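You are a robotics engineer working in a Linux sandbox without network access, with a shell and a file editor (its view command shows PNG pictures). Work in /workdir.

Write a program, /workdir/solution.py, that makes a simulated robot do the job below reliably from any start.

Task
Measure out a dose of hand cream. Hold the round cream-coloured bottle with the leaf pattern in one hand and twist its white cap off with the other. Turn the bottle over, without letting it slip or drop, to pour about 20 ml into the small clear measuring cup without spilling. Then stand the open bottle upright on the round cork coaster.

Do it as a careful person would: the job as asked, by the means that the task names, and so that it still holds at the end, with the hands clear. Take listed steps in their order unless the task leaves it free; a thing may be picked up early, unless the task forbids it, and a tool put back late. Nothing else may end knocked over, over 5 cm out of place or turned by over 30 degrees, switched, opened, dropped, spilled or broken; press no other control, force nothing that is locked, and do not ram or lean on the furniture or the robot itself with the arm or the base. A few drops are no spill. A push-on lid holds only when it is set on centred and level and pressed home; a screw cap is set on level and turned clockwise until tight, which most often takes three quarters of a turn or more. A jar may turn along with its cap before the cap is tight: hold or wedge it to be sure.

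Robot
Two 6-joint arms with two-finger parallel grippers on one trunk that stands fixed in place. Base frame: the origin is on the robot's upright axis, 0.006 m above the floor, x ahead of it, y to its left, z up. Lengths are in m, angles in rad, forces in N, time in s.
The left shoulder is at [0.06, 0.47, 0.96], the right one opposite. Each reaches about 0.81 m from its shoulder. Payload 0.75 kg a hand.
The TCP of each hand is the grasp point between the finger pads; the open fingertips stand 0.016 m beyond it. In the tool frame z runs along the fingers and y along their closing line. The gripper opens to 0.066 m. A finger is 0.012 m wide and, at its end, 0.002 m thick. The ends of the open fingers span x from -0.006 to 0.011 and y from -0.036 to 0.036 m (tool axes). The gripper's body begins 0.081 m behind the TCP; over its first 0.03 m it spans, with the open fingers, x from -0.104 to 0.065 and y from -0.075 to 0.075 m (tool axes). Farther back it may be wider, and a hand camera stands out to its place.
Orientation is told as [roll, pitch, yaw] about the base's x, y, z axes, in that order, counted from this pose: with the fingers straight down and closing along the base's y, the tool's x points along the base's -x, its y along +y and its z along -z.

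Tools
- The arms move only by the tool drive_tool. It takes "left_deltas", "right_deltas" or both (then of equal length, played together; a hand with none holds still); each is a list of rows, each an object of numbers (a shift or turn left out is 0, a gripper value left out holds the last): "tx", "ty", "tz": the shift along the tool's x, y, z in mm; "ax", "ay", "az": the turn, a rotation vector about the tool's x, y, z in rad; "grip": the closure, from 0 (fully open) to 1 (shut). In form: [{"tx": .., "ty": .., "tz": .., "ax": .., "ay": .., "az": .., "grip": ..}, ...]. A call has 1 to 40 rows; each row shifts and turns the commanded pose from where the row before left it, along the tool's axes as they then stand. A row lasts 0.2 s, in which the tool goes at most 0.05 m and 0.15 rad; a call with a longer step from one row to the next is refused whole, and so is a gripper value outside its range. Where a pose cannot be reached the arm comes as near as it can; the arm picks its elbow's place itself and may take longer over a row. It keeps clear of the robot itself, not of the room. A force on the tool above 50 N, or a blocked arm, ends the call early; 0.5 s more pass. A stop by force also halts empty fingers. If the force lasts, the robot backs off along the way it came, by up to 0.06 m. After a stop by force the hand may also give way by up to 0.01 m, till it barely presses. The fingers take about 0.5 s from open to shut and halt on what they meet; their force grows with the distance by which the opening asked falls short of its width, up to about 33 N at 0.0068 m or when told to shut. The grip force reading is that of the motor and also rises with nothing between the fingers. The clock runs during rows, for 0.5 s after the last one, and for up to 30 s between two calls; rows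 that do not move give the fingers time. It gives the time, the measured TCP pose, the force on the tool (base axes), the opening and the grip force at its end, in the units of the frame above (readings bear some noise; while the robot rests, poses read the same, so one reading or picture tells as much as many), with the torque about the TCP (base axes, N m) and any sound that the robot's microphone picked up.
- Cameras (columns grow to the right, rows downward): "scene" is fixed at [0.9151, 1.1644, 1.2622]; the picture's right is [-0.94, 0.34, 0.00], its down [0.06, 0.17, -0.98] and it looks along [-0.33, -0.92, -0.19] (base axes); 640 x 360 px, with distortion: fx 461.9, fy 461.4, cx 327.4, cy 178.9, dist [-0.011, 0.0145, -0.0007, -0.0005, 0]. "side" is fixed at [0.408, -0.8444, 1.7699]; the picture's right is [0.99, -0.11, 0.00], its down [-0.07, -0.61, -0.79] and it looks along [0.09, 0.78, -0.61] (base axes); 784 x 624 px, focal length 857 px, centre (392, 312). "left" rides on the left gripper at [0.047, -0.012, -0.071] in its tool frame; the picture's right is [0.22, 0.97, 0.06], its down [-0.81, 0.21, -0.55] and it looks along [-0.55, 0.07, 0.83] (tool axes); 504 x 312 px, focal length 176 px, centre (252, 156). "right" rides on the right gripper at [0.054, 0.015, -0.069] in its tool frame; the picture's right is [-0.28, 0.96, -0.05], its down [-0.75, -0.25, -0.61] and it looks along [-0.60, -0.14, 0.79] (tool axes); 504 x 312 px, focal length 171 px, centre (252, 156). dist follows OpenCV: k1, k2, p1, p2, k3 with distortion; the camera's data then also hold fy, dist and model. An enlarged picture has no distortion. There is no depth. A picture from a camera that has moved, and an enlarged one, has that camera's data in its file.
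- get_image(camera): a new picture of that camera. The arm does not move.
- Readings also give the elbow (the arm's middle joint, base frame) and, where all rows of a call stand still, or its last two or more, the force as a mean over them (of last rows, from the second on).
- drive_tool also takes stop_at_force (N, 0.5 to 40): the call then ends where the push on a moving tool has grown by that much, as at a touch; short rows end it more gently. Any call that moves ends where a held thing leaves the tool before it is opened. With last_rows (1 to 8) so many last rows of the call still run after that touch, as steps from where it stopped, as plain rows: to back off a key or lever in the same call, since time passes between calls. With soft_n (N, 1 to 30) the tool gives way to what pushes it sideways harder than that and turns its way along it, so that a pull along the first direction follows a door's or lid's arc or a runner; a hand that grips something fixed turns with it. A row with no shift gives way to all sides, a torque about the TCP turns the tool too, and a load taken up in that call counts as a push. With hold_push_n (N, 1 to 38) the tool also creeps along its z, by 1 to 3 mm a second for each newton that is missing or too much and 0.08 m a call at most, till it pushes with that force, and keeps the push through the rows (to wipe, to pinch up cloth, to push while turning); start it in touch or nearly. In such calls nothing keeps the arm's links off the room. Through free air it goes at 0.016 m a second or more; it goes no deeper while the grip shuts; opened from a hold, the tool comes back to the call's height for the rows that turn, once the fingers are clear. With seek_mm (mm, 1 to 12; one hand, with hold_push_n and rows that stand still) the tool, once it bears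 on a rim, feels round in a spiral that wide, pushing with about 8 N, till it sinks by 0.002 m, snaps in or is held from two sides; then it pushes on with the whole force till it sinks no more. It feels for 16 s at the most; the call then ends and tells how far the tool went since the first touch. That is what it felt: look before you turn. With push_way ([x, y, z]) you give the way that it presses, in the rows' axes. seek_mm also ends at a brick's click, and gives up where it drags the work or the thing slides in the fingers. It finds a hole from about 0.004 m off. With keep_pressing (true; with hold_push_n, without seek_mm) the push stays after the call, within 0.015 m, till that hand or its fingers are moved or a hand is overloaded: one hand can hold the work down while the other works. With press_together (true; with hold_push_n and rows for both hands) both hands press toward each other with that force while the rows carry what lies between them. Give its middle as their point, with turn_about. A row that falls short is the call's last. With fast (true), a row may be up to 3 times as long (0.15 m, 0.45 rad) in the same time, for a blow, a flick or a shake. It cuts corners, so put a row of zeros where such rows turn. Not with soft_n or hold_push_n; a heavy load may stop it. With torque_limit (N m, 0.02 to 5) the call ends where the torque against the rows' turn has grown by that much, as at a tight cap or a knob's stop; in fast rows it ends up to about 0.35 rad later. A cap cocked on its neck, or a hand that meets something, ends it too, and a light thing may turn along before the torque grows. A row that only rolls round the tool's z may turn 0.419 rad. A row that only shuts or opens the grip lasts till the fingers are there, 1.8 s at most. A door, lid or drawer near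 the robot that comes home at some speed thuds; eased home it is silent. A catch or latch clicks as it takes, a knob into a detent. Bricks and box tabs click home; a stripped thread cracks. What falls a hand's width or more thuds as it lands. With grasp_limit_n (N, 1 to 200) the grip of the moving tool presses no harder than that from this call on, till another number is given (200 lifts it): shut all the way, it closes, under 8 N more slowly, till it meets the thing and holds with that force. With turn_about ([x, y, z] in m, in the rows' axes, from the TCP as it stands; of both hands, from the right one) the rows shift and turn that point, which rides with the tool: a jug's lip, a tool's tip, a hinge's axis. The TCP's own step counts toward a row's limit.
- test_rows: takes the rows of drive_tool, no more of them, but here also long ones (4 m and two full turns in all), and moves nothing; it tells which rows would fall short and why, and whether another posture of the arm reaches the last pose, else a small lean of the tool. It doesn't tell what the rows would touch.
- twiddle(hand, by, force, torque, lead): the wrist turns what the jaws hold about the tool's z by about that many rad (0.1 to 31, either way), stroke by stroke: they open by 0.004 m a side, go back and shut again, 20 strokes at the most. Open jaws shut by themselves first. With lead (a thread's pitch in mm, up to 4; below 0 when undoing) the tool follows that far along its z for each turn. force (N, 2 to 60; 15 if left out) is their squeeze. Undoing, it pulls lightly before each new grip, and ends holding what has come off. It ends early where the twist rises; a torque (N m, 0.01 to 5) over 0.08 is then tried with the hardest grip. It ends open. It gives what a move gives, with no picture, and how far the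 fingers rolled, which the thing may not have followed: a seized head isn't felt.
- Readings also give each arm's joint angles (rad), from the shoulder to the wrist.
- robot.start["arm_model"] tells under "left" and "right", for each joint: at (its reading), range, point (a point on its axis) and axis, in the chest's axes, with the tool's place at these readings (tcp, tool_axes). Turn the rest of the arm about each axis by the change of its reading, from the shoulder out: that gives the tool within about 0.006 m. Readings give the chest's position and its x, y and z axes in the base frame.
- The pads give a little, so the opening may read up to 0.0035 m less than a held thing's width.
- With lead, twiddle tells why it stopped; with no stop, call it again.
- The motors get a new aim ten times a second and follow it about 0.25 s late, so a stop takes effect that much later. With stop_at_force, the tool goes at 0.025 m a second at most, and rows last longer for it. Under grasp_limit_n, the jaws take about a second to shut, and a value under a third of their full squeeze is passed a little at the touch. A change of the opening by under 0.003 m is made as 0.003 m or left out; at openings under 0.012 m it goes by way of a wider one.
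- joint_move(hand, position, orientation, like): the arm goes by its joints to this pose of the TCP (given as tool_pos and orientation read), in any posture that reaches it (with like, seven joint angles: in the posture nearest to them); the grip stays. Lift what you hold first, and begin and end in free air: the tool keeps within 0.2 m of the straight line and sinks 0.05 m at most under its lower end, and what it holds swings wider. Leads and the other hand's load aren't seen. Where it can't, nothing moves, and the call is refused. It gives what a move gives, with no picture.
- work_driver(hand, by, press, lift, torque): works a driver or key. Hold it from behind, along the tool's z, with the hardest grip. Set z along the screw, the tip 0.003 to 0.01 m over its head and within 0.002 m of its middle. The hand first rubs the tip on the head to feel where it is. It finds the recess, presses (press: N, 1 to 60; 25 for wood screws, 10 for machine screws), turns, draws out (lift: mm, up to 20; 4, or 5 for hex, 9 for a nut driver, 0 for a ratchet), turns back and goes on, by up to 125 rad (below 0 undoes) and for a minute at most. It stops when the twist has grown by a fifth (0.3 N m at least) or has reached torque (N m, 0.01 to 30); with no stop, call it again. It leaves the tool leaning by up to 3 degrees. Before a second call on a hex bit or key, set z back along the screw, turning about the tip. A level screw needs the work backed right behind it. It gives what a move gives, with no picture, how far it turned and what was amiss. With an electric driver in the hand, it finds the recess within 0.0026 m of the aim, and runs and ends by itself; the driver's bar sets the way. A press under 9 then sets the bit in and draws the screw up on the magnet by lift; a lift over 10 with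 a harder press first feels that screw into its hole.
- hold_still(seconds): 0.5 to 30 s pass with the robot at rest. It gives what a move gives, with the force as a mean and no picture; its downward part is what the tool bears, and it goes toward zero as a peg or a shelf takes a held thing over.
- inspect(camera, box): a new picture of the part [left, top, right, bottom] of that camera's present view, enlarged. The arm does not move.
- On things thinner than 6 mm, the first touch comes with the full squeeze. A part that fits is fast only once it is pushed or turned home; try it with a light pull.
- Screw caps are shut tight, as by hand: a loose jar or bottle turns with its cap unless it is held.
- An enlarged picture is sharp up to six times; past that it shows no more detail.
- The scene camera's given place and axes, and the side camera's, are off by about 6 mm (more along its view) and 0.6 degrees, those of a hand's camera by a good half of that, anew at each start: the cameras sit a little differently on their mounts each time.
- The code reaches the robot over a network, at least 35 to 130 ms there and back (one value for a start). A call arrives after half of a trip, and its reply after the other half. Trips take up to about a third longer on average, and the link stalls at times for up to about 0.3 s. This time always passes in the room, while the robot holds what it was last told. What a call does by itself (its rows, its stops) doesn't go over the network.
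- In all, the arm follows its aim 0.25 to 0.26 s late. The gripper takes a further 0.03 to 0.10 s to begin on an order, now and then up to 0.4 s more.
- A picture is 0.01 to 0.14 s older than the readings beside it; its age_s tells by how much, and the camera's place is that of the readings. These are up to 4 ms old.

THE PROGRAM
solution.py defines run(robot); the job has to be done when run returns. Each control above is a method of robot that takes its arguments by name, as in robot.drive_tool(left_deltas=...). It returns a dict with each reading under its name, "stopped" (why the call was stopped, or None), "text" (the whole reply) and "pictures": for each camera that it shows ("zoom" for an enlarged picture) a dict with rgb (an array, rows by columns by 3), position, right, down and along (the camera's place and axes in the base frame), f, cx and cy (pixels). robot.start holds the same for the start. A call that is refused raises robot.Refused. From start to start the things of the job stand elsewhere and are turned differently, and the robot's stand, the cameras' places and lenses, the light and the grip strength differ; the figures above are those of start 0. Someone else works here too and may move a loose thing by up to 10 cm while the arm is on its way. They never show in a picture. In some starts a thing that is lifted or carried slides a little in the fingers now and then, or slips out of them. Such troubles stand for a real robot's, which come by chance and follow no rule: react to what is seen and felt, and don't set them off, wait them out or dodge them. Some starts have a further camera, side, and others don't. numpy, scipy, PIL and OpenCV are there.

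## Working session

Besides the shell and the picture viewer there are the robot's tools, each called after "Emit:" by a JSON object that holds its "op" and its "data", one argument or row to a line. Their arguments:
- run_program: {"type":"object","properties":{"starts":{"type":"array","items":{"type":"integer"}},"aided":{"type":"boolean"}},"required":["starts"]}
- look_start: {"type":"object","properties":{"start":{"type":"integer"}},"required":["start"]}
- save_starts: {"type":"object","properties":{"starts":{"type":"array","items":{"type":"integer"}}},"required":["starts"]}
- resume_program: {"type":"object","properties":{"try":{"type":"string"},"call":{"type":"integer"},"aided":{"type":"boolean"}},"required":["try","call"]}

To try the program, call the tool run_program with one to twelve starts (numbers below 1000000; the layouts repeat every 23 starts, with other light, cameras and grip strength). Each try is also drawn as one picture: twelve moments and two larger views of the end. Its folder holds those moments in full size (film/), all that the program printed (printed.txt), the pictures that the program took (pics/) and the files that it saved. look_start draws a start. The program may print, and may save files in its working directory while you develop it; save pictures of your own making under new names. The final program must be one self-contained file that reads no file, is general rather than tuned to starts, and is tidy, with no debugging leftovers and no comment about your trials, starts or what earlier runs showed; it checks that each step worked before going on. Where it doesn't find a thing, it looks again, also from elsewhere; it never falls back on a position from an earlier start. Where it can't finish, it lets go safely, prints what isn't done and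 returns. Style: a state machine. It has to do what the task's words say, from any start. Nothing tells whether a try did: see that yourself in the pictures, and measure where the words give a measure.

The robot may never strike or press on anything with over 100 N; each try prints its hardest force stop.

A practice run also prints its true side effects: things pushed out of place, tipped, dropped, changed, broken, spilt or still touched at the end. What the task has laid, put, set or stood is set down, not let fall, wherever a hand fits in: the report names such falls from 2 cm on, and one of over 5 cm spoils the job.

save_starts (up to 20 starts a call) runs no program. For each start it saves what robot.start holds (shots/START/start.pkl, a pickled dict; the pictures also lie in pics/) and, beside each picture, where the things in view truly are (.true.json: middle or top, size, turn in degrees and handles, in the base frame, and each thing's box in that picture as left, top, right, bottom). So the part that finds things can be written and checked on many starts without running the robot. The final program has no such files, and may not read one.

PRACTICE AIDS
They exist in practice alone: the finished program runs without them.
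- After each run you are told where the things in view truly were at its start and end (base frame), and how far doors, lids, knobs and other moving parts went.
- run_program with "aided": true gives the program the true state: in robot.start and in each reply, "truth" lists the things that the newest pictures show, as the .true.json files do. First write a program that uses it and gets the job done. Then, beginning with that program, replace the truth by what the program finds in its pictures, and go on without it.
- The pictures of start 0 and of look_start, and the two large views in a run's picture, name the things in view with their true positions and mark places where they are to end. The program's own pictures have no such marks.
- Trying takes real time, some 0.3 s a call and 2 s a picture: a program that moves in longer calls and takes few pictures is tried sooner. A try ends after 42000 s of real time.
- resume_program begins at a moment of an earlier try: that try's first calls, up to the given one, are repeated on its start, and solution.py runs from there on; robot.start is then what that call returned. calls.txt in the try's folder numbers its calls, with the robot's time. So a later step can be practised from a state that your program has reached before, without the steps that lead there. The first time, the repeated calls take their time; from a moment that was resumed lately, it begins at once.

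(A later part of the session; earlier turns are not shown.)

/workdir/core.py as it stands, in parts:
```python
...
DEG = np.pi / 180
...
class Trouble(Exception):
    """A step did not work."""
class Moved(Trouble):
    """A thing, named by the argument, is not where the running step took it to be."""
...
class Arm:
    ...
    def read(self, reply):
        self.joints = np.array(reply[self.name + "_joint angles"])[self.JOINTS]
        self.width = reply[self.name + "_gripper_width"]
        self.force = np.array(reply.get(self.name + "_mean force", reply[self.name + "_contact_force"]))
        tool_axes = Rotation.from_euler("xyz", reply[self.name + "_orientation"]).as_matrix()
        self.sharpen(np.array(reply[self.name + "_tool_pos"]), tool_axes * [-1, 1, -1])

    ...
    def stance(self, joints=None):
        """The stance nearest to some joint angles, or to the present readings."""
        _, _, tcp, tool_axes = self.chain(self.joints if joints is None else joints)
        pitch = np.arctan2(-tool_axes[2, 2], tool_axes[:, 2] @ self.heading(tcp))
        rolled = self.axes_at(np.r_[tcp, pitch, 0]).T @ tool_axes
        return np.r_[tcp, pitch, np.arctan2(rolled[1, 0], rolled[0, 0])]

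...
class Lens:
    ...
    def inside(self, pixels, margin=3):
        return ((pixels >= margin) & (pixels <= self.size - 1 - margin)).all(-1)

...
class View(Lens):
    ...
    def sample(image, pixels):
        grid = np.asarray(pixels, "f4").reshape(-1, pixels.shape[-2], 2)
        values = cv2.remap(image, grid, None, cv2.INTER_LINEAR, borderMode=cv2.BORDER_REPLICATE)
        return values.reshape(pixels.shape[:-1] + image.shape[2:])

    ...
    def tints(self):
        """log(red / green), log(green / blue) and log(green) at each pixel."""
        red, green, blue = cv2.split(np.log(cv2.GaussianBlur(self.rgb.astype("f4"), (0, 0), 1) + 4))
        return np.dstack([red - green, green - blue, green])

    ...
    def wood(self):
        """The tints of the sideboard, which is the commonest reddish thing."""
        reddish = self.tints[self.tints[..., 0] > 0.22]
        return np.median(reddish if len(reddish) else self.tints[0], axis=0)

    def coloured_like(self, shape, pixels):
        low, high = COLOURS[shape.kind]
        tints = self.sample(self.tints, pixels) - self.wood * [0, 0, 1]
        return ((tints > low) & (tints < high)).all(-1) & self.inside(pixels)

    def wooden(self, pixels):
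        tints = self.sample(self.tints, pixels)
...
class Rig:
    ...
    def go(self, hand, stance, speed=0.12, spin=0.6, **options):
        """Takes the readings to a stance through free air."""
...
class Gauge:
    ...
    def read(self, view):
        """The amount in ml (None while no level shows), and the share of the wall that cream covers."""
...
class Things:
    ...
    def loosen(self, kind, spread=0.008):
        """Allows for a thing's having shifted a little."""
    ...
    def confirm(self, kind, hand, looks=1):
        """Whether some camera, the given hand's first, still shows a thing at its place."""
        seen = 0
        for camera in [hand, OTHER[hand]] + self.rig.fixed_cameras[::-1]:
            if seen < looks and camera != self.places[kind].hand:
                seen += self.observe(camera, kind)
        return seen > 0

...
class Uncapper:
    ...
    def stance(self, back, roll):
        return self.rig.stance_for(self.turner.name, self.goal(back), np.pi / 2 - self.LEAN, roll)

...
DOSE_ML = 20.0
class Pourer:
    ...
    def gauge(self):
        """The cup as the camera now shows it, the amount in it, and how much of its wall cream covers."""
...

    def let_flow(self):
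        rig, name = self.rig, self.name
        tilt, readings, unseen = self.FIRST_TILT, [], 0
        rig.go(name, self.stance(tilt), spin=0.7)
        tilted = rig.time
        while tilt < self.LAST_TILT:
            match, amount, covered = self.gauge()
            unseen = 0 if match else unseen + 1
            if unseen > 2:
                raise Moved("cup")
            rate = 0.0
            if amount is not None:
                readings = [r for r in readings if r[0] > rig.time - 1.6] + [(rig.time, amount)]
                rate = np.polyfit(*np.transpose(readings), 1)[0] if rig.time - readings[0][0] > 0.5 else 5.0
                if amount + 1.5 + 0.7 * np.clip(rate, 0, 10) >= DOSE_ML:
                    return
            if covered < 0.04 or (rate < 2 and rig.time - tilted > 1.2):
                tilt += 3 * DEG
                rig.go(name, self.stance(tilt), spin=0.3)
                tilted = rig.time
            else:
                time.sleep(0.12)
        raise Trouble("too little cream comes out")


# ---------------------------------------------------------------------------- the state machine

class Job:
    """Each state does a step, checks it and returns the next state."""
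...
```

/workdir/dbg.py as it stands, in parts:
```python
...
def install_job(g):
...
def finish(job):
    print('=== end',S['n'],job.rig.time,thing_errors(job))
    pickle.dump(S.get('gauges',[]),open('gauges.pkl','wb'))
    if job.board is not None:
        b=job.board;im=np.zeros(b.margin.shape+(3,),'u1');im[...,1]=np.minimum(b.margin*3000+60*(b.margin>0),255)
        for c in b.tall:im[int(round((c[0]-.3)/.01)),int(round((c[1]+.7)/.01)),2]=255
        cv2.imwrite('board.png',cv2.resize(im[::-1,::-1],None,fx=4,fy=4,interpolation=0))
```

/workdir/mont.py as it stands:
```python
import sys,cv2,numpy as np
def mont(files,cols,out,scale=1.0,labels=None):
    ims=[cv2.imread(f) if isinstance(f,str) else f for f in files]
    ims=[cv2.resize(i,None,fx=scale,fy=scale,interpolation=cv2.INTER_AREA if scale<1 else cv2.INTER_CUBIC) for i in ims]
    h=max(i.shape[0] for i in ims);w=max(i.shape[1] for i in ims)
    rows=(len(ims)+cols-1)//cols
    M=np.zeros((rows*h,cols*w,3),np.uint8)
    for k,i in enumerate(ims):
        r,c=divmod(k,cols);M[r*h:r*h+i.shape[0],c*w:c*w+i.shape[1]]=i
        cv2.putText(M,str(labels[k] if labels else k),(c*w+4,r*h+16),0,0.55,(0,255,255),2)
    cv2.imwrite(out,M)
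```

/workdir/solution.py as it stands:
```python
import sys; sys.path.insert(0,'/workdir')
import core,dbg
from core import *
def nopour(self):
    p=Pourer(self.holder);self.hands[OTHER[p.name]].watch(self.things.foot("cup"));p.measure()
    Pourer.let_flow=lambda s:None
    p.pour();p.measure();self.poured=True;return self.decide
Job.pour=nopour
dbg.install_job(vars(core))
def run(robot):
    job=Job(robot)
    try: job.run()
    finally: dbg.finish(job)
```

```bash
cd /workdir; grep -v "spot" runs/016_start0/printed.txt | cut -c1-150 | head -64; cat > bad.sh <<'E'
# spots that failed or surprised
for r in "$@"; do echo $r; awk '/spot/ && /share/ {n++; if($8<0.5||$6<0.6||$10>4) print substr($0,1,100)} END{print n" spots"}' runs/$r/printed.txt; done
E
sh bad.sh 016_start0 016_start20; python3 -c "
from mont import mont
mont(['runs/016_start0/board.png','runs/016_start20/board.png'],2,'v/b.png')"
```

```text
=== start call 0 t=0.0 wall 0 
=== survey call 6 t=3.3 wall 11 
=== pick_up call 59 t=40.1 wall 119 bottle [ 0.599 -0.02   0.962] true-est [-2.  0. -4.] tilt 0/0 | cup [ 0.71  -0.122  0.905] true-est [-2.  0. -3.] 
   [64] settle right 0 moves miss [-0.3 -1.   0.3]
   [67] settle right 1 moves miss [ 0.3 -0.4  1.3]
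   [68] settle right 0 moves miss [ 0.8 -0.1  1.6]
   [69] settle right 0 moves miss [ 0.3 -0.4  1.4]
       bottle centre=[0.597, -0.02, 0.958] yaw=-32.0 tilt=0 foot_top_z=[0.874, 1.042] in tool [6.4 0.9 2.4]
       lid centre=[0.597, -0.02, 1.038] yaw=-32.0 tilt=0 foot_top_z=[1.03, 1.046] in tool [-72.8   0.9  -8.9]
   [70] grip right 1 -> 0.0566
       bottle centre=[0.597, -0.02, 0.959] yaw=-32.0 tilt=0 foot_top_z=[0.874, 1.043] in tool [6.1 1.2 1.8]
       lid centre=[0.597, -0.02, 1.038] yaw=-32.0 tilt=0 foot_top_z=[1.03, 1.046] in tool [-72.1   1.3  -9.4]
=== uncap call 71 t=56.3 wall 159 bottle [ 0.601 -0.02   0.983] true-est [-3.  0. -3.] tilt 1/1 | cup [ 0.71  -0.122  0.905] true-est [-2.  0. -3.] ti
   [73] settle right 1 moves miss [ 1.2 -1.5  2.7]
   [76] grip left 0 -> 0.0659
       lid centre=[0.436, 0.042, 1.062] yaw=-12.0 tilt=28 foot_top_z=[1.045, 1.079] in tool [-1.3 -0.6 59.3]
   [83] grip left 0.25 -> 0.0499
       lid centre=[0.436, 0.042, 1.062] yaw=-12.0 tilt=28 foot_top_z=[1.045, 1.079] in tool [-1.1 -0.8 59. ]
   [84] settle left 0 moves miss [ 0.4 -0.3 -2. ]
   [87] settle left 2 moves miss [1.1 0.3 1.8]
   [88] settle left 0 moves miss [0.6 0.3 1.2]
       bottle centre=[0.461, 0.013, 0.992] yaw=-12.0 tilt=28 foot_top_z=[0.899, 1.086] in tool [-2.1  3.9 86.6]
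       lid centre=[0.436, 0.042, 1.062] yaw=-12.0 tilt=28 foot_top_z=[1.045, 1.079] in tool [-1.6  0.3  6.9]
   [89] grip left 1 -> 0.0285
       bottle centre=[0.462, 0.013, 0.991] yaw=-12.0 tilt=28 foot_top_z=[0.897, 1.084] in tool [-1.3  3.5 86.1]
       lid centre=[0.437, 0.041, 1.061] yaw=-12.0 tilt=28 foot_top_z=[1.044, 1.077] in tool [-0.3  1.   6.7]
=== park_cap call 95 t=96.9 wall 290 bottle [0.461 0.015 0.989] true-est [-1.  0. -2.] tilt 28/29 | cup [ 0.711 -0.122  0.905] true-est [-3.  0. -3.] 
   [99] settle left 1 moves miss [-1.2  1.  -1.9]
   [100] settle left 1 moves miss [-1.3  1.2 -0.7]
       lid centre=[0.457, 0.159, 0.889] yaw=160.0 tilt=8 foot_top_z=[0.879, 0.9] in tool [ 2.5 -2.1  7.6]
   [101] grip left 0.25 -> 0.0493
       lid centre=[0.453, 0.161, 0.882] yaw=161.0 tilt=0 foot_top_z=[0.874, 0.89] in tool [ 8.3 -3.2 14. ]
       lid centre=[0.453, 0.161, 0.882] yaw=161.0 tilt=0 foot_top_z=[0.874, 0.89] in tool [ 5.5 -3.5 55.1]
   [103] grip left 0 -> 0.0659
       lid centre=[0.453, 0.161, 0.882] yaw=161.0 tilt=0 foot_top_z=[0.874, 0.89] in tool [ 6.7 -3.2 56.9]
=== pour call 103 t=119.0 wall 431 bottle [ 0.669 -0.091  1.028] true-est [-3.  0. -3.] tilt 48/49 | cup [ 0.711 -0.122  0.905] true-est [-3.  0. -3.]
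   [107] gauge t=124.3 tilt 48.1 mouth [ -2. -13. 208.] seen 1.00 ml None covered 0.02 wall 456
   [114] settle right 0 moves miss [ 1.6  0.8 -0.1]
   [118] gauge t=129.5 tilt 48.3 mouth [ -2. -13. 205.] seen 1.00 ml None covered 0.01 wall 540
=== hand_over call 118 t=129.5 wall 540 bottle [ 0.668 -0.089  1.025] true-est [-2.  1. -2.] tilt 47/48 | cup [ 0.71  -0.123  0.904] true-est [-2.  1.
   [122] settle right 1 moves miss [1.1 0.3 3.1]
   [123] settle right 1 moves miss [ 0.1 -0.9 -1.3]
       bottle centre=[0.559, -0.059, 0.959] yaw=-33.0 tilt=1 foot_top_z=[0.874, 1.043] in tool [6.6 1.4 1.3]
   [127] grip right 0 -> 0.0659
       bottle centre=[0.559, -0.057, 0.958] yaw=-33.0 tilt=0 foot_top_z=[0.874, 1.042] in tool [7.4 2.9 2.8]
=== pick_up call 129 t=148.5 wall 689 bottle [ 0.561 -0.058  0.961] true-est [-2.  1. -3.] tilt 0/0 | cup [ 0.71  -0.123  0.904] true-est [-2.  1. -2.
   [133] settle left 0 moves miss [-0.1 -0.1  0.9]
   [135] settle left 0 moves miss [ 1.1 -0.3  1.3]
   [136] settle left 0 moves miss [-0.9  0.6  0.2]
   [137] settle left 0 moves miss [ 0.1 -0.5 -0. ]
       bottle centre=[0.559, -0.057, 0.958] yaw=-33.0 tilt=0 foot_top_z=[0.874, 1.042] in tool [ 6.9 -0.9  2.6]
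   [138] grip left 1 -> 0.0566
       bottle centre=[0.559, -0.059, 0.959] yaw=-33.0 tilt=0 foot_top_z=[0.874, 1.043] in tool [ 6.  -1.3  3.5]
=== stand call 139 t=162.7 wall 768 bottle [ 0.561 -0.06   0.983] true-est [-1.  1. -3.] tilt 2/2 | cup [ 0.711 -0.123  0.904] true-est [-3.  1. -2.] 
   [148] settle left 1 moves miss [ 0.2 -0.7  2.2]
   [149] settle left 1 moves miss [-0.2 -0.5  1.4]
       bottle centre=[0.662, 0.237, 0.964] yaw=-8.0 tilt=1 foot_top_z=[0.879, 1.049] in tool [ 6.6 -0.5  4. ]
   [153] grip left 0 -> 0.0659
       bottle centre=[0.663, 0.237, 0.963] yaw=-8.0 tilt=0 foot_top_z=[0.879, 1.047] in tool [7.5 0.  5. ]
=== check call 155 t=183.9 wall 863 bottle [0.665 0.237 0.966] true-est [-2.  0. -3.] tilt 0/0 | cup [ 0.711 -0.123  0.905] true-est [-3.  1. -3.] til
=== end 159 183.9 bottle [0.665 0.237 0.966] true-est [-2.  0. -3.] tilt 0/0 | cup [ 0.711 -0.122  0.904] true-est [-3.  0. -2.] tilt 0/0 | coaster [0
016_start0
   [26] spot left cup share 0.28 seen 0.28 surprise 0.9 doubt 2.5 moved [-0.7 -2.5 -1.6]
   [36] spot left coaster share 0.09 seen 0.09 surprise 3.0 doubt 1.6 moved [ 4.9 -0.9  1.1]
   [40] spot left cup share 0.15 seen 0.15 surprise 4.9 doubt 1.1 moved [12.2 -4.4  1.6]
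   [52] spot right bottle share 0.46 seen 0.46 surprise 0.7 doubt 1.9 moved [-0.6 -0.9  2.9]
   [59] spot right coaster share 0.92 seen 0.92 surprise 6.3 doubt 1.0 moved [ 5.5  7.3 -2.5]
   [109] spot left bottle share 0.84 seen 0.84 surprise 5.6 doubt 1.2 moved [ 1.1  2.3 -0.2]
   [110] spot side bottle share 0.54 seen 0.54 surprise 3.4 doubt 1.0 moved [ 3.8  7.7 -7.3]
   [111] spot scene bottle share 0.87 seen 0.87 surprise 6.1 doubt 0.9 moved [ 0.5 -9.  -4. ]
   [112] spot right cup share 0.53 seen 0.53 surprise 1.0 doubt 0.6 moved [-0.3 -0.3 -0.6]
   [113] spot left cup share 0.41 seen 0.41 surprise 0.7 doubt 0.9 moved [ 6.  -4.8 -5.6]
   [120] spot left bottle share 0.89 seen 0.89 surprise 8.5 doubt 0.8 moved [3.6 1.9 1.7]
   [141] spot right coaster share 0.15 seen 0.15 surprise 3.3 doubt 0.8 moved [-1.1  5.4 -5.3]
66 spots
016_start20
   [37] spot left coaster share 0.55 seen 0.55 surprise 0.8 doubt 1.0 moved [-0.4 -0.7  3. ]
   [49] spot right cup share 1.00 seen 0.33 surprise 2.0 doubt 4.7 moved [10.2 -5.5 -1.4]
   [54] spot right cup share 0.05 seen 0.05 surprise 3.8 doubt 1.5 moved [-5.3 -3.3 -1.4]
   [80] spot side bottle share 0.44 seen 0.44 surprise 2.4 doubt 1.9 moved [ 3.5 11.6 -8.4]
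   [137] spot side bottle share 0.32 seen 0.32 surprise 1.5 doubt 1.0 moved [  7.   13.7 -10.8]
   [139] spot right cup share 0.55 seen 0.55 surprise 0.7 doubt 0.5 moved [-0.7  0.2  0.1]
   [140] spot left cup share 0.28 seen 0.28 surprise 8.5 doubt 0.6 moved [8.1 6.8 1.6]
   [149] spot side bottle share 0.51 seen 0.51 surprise 1.4 doubt 0.6 moved [ 0.6  3.5 -1.6]
68 spots
```

View /workdir/runs/016_start0/film.png

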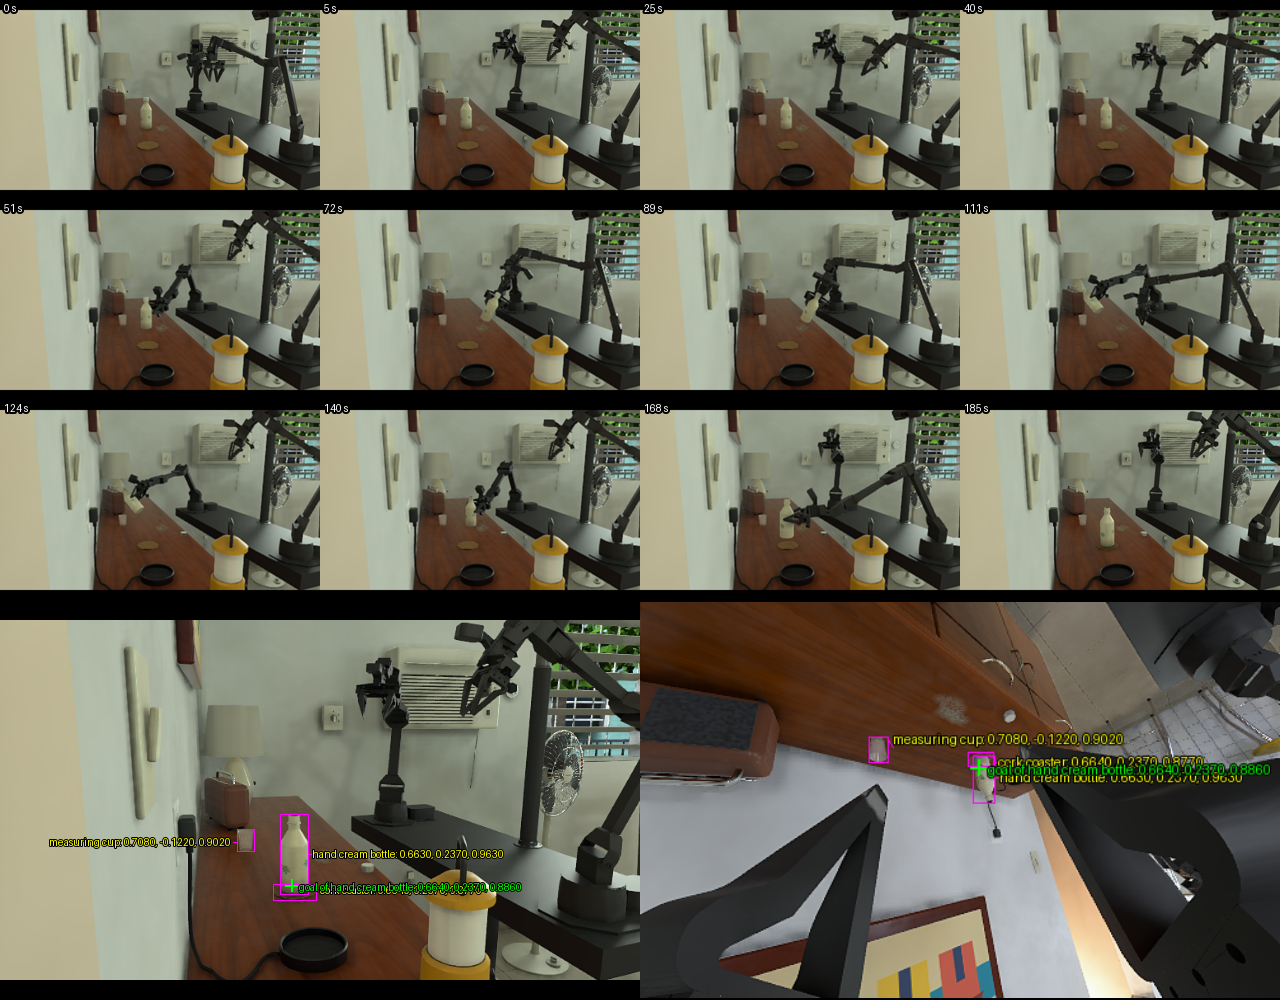

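View /workdir/v/b.png

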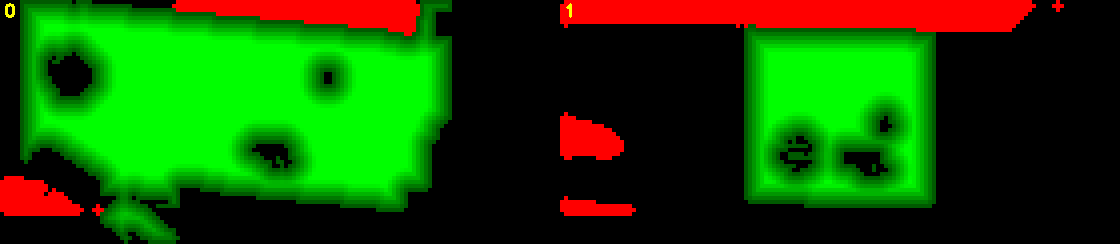

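```bash
cd /workdir && python3 - <<'E'
p='src/c_view.py';s=open(p).read()
s=s.replace('''        tints = self.sample(self.tints, pixels)
        return ((tints[..., 0] > 0.5 * self.wood[0]) & (np.abs(tints[..., 2] - self.wood[2]) < 0.8)
                & self.inside(pixels))
''','''        off = self.sample(self.tints, pixels) - self.wood
        alike = (off > [-0.5 * self.wood[0], -0.6, -0.8]) & (off < [0.4, 0.35, 0.7])
        return alike.all(-1) & self.inside(pixels)
''');open(p,'w').write(s)
p='src/g_scene.py';s=open(p).read()
s=s.replace('''        seen = 0
        for camera in [hand''','''        if self.places[kind].hand:
            self.loosen(kind, 0.003)
        seen = 0
        for camera in [hand''');open(p,'w').write(s)
p='src/j_pour.py';s=open(p).read()
a=s.index("    def let_flow(")
s=s[:a]+'''    def let_flow(self):
        """Tilts on till cream runs, and returns when what is still to come will make up the dose."""
        rig, name = self.rig, self.name
        tilt, readings, unseen, running = self.FIRST_TILT, [], 0, False
        rig.go(name, self.stance(tilt), spin=0.7)
        while tilt < self.LAST_TILT:
            match, amount, covered = self.gauge()
            unseen = 0 if match else unseen + 1
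            if unseen > 2:
                raise Moved("cup")
            if unseen:
                continue
            if not running:
                running, changed = covered > 0.045, rig.time
            rate = 0.0
            if amount is not None:
                readings = [r for r in readings if r[0] > rig.time - 1.6] + [(rig.time, amount)]
                rate = np.polyfit(*np.transpose(readings), 1)[0] if rig.time - readings[0][0] > 0.5 else 5.0
                if amount + 1.5 + 0.7 * np.clip(rate, 0, 10) >= DOSE_ML:
                    return
            if not running or (rate < 2 and rig.time - changed > 1.3):
                tilt += 3 * DEG
                rig.go(name, self.stance(tilt), spin=0.4)
                changed = rig.time
            else:
                time.sleep(0.12)
        raise Trouble("too little cream comes out")
'''
open(p,'w').write(s)
E
cat src/[a-k]_*.py > core.py; python3 fake.py 0 | grep "TROU\|UNRE\|{'"
cat > dev_full.py <<'E'
import sys; sys.path.insert(0,'/workdir')
import core,dbg
from core import *
dbg.install_job(vars(core))
def run(robot):
    job=Job(robot)
    try: job.run()
    finally: dbg.finish(job);print('.\n'*1500)
E
sed -i "s/print('.\\\\n'\*1500)/print(' '*3000)/" dev_full.py; tail -1 dev_full.py; cp dev_full.py solution.py
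```

```text
11 R28 over[0.6 0. ] L8 cap[ 0.46 -0.3 ] pour stand t172 n79 {'cup': (0.017, 'hand_over')}
19 R8 cap[0.44 0.16] pour stand t143 n63 {'cup': (0.01, 'stand')}
    finally: dbg.finish(job);print(' '*3000)
```

Emit:
{"op": "run_program", "data": {
  "starts": [2,6,9,13],
  "aided": true
}}

```text
start 2: the program ran to its end; ended at 179 s after 177 calls; force stops 0; side effects: cream pump tipped; lantern tipped; lantern on the floor; lantern was pushed out of place; cream pump is still touched; lantern was dropped, not set down; picture: runs/017_start2/film.png
truly, at the start (base frame, m): hand cream bottle middle [0.463, -0.482, 0.963], turned 91.0 degrees; measuring cup middle [0.756, -0.508, 0.906], turned 55.0 degrees; cork coaster middle [0.558, -0.392, 0.881], turned -101.0 degrees; lid middle [0.463, -0.482, 1.042], turned 91.0 degrees; rechargeable lantern middle [0.484, 0.249, 0.994], turned -40.0 degrees; lantern switch middle [0.452, 0.211, 0.914], turned to -7.0 degrees (shut -7.0, open 7.0)
truly, at the end (base frame, m): hand cream bottle middle [0.762, -0.45, 1.03], turned 66.0 degrees; measuring cup middle [0.756, -0.508, 0.906], turned 55.0 degrees; cork coaster middle [0.558, -0.392, 0.881], turned -101.0 degrees; second sideboard drawer middle [0.57, -0.323, 0.741], slid to 0.0 (shut 0.0, open 0.288); radio middle [0.792, -0.869, 0.975], turned -67.0 degrees; lid middle [0.437, 0.122, 0.887], turned -39.0 degrees; third sideboard drawer middle [0.593, -0.748, 0.741], slid to 0.0 (shut 0.0, open 0.288)
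truly, parts that move: lantern switch turns from -7 (shut) to 7 (open) degrees: -7 at the start, -7 to -7 on the way, -7 at the end; second sideboard drawer slides from 0 (shut) to 288 (open) mm: 0 at the start, 0 to 0 on the way, 0 at the end; third sideboard drawer slides from 0 (shut) to 288 (open) mm: 0 at the start, 0 to 0 on the way, 0 at the end; first sideboard drawer slides from 0 (shut) to 288 (open) mm: 0 at the start, 0 to 0 on the way, 0 at the end

start 6: the program ran to its end; ended at 177 s after 201 calls; force stops 0; side effects: cream pump tipped; cream pump is still touched; picture: runs/017_start6/film.png
truly, at the start (base frame, m): hand cream bottle middle [0.687, 0.153, 0.96], turned 66.0 degrees; measuring cup middle [0.526, 0.136, 0.904], turned 0.0 degrees; cork coaster middle [0.679, 0.286, 0.879], turned -49.0 degrees; table lamp switch middle [0.647, -0.527, 0.969], slid to -0.0 (shut 0.0, open 0.002); lid middle [0.687, 0.153, 1.04], turned 66.0 degrees
truly, at the end (base frame, m): hand cream bottle middle [0.472, 0.082, 1.011], turned 76.0 degrees; measuring cup middle [0.526, 0.136, 0.904], turned 0.0 degrees; cork coaster middle [0.679, 0.286, 0.879], turned -49.0 degrees; lid middle [0.46, -0.162, 0.884], turned -178.0 degrees; third sideboard drawer middle [0.571, -0.099, 0.739], slid to 0.0 (shut 0.0, open 0.288); second sideboard drawer middle [0.579, 0.326, 0.739], slid to 0.0 (shut 0.0, open 0.288)
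truly, parts that move: table lamp switch slides from 0 (shut) to 2 (open) mm: -0 at the start, -0 to -0 on the way, -0 at the end; second sideboard drawer slides from 0 (shut) to 288 (open) mm: 0 at the start, 0 to 0 on the way, 0 at the end; third sideboard drawer slides from 0 (shut) to 288 (open) mm: 0 at the start, 0 to 0 on the way, 0 at the end; radio volume knob turns from 0 (shut) to 270 (open) degrees: 0 at the start, 0 to 0 on the way, 0 at the end; radio tuning knob turns from 0 (shut) to 270 (open) degrees: 0 at the start, 0 to 0 on the way, 0 at the end; fourth sideboard drawer slides from 0 (shut) to 288 (open) mm: -0 at the start, -0 to -0 on the way, -0 at the end

start 9: the program ran to its end; ended at 158 s after 206 calls; force stops 0; side effects: cream pump tipped; cream pump is still touched; picture: runs/017_start9/film.png
truly, at the start (base frame, m): hand cream bottle middle [0.488, 0.114, 0.96], turned 118.0 degrees; measuring cup middle [0.572, -0.043, 0.904], turned 96.0 degrees; cork coaster middle [0.685, 0.077, 0.879], turned -97.0 degrees; lid middle [0.488, 0.114, 1.04], turned 118.0 degrees; lantern switch middle [0.479, 0.644, 0.912], turned to -7.0 degrees (shut -7.0, open 7.0); rechargeable lantern middle [0.518, 0.615, 0.991], turned -126.0 degrees
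truly, at the end (base frame, m): hand cream bottle middle [0.53, -0.086, 1.031], turned 124.0 degrees; measuring cup middle [0.572, -0.043, 0.904], turned 96.0 degrees; cork coaster middle [0.685, 0.077, 0.879], turned -97.0 degrees; lid middle [0.474, -0.262, 0.884], turned -116.0 degrees; third sideboard drawer middle [0.585, -0.279, 0.739], slid to 0.0 (shut 0.0, open 0.288); second sideboard drawer middle [0.575, 0.146, 0.739], slid to 0.0 (shut 0.0, open 0.288)
truly, parts that move: lantern switch turns from -7 (shut) to 7 (open) degrees: -7 at the start, -7 to -7 on the way, -7 at the end; second sideboard drawer slides from 0 (shut) to 288 (open) mm: 0 at the start, 0 to 0 on the way, 0 at the end; third sideboard drawer slides from 0 (shut) to 288 (open) mm: 0 at the start, 0 to 0 on the way, 0 at the end; radio volume knob turns from 0 (shut) to 270 (open) degrees: 0 at the start, 0 to 0 on the way, 0 at the end; radio tuning knob turns from 0 (shut) to 270 (open) degrees: 0 at the start, 0 to 0 on the way, 0 at the end

start 13: the program ran to its end; ended at 205 s after 216 calls; force stops 0; side effects: none; picture: runs/017_start13/film.png
truly, at the start (base frame, m): hand cream bottle middle [0.631, -0.007, 0.966], turned -112.0 degrees; measuring cup middle [0.567, -0.21, 0.909], turned -36.0 degrees; cork coaster middle [0.718, 0.139, 0.884], turned 89.0 degrees; lid middle [0.631, -0.007, 1.045], turned -112.0 degrees
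truly, at the end (base frame, m): hand cream bottle middle [0.72, 0.14, 0.97], turned -92.0 degrees; measuring cup middle [0.567, -0.21, 0.909], turned -36.0 degrees; cork coaster middle [0.72, 0.139, 0.884], turned 89.0 degrees; lid middle [0.439, 0.161, 0.89], turned 81.0 degrees
truly, parts that move: second sideboard drawer slides from 0 (shut) to 288 (open) mm: 0 at the start, 0 to 0 on the way, 0 at the end; third sideboard drawer slides from 0 (shut) to 288 (open) mm: 0 at the start, 0 to 0 on the way, 0 at the end; radio volume knob turns from 0 (shut) to 270 (open) degrees: 0 at the start, 0 to 0 on the way, 0 at the end; lantern switch turns from -7 (shut) to 7 (open) degrees: -7 at the start, -7 to -7 on the way, -7 at the end; first sideboard drawer slides from 0 (shut) to 288 (open) mm: 0 at the start, 0 to 0 on the way, 0 at the end
```

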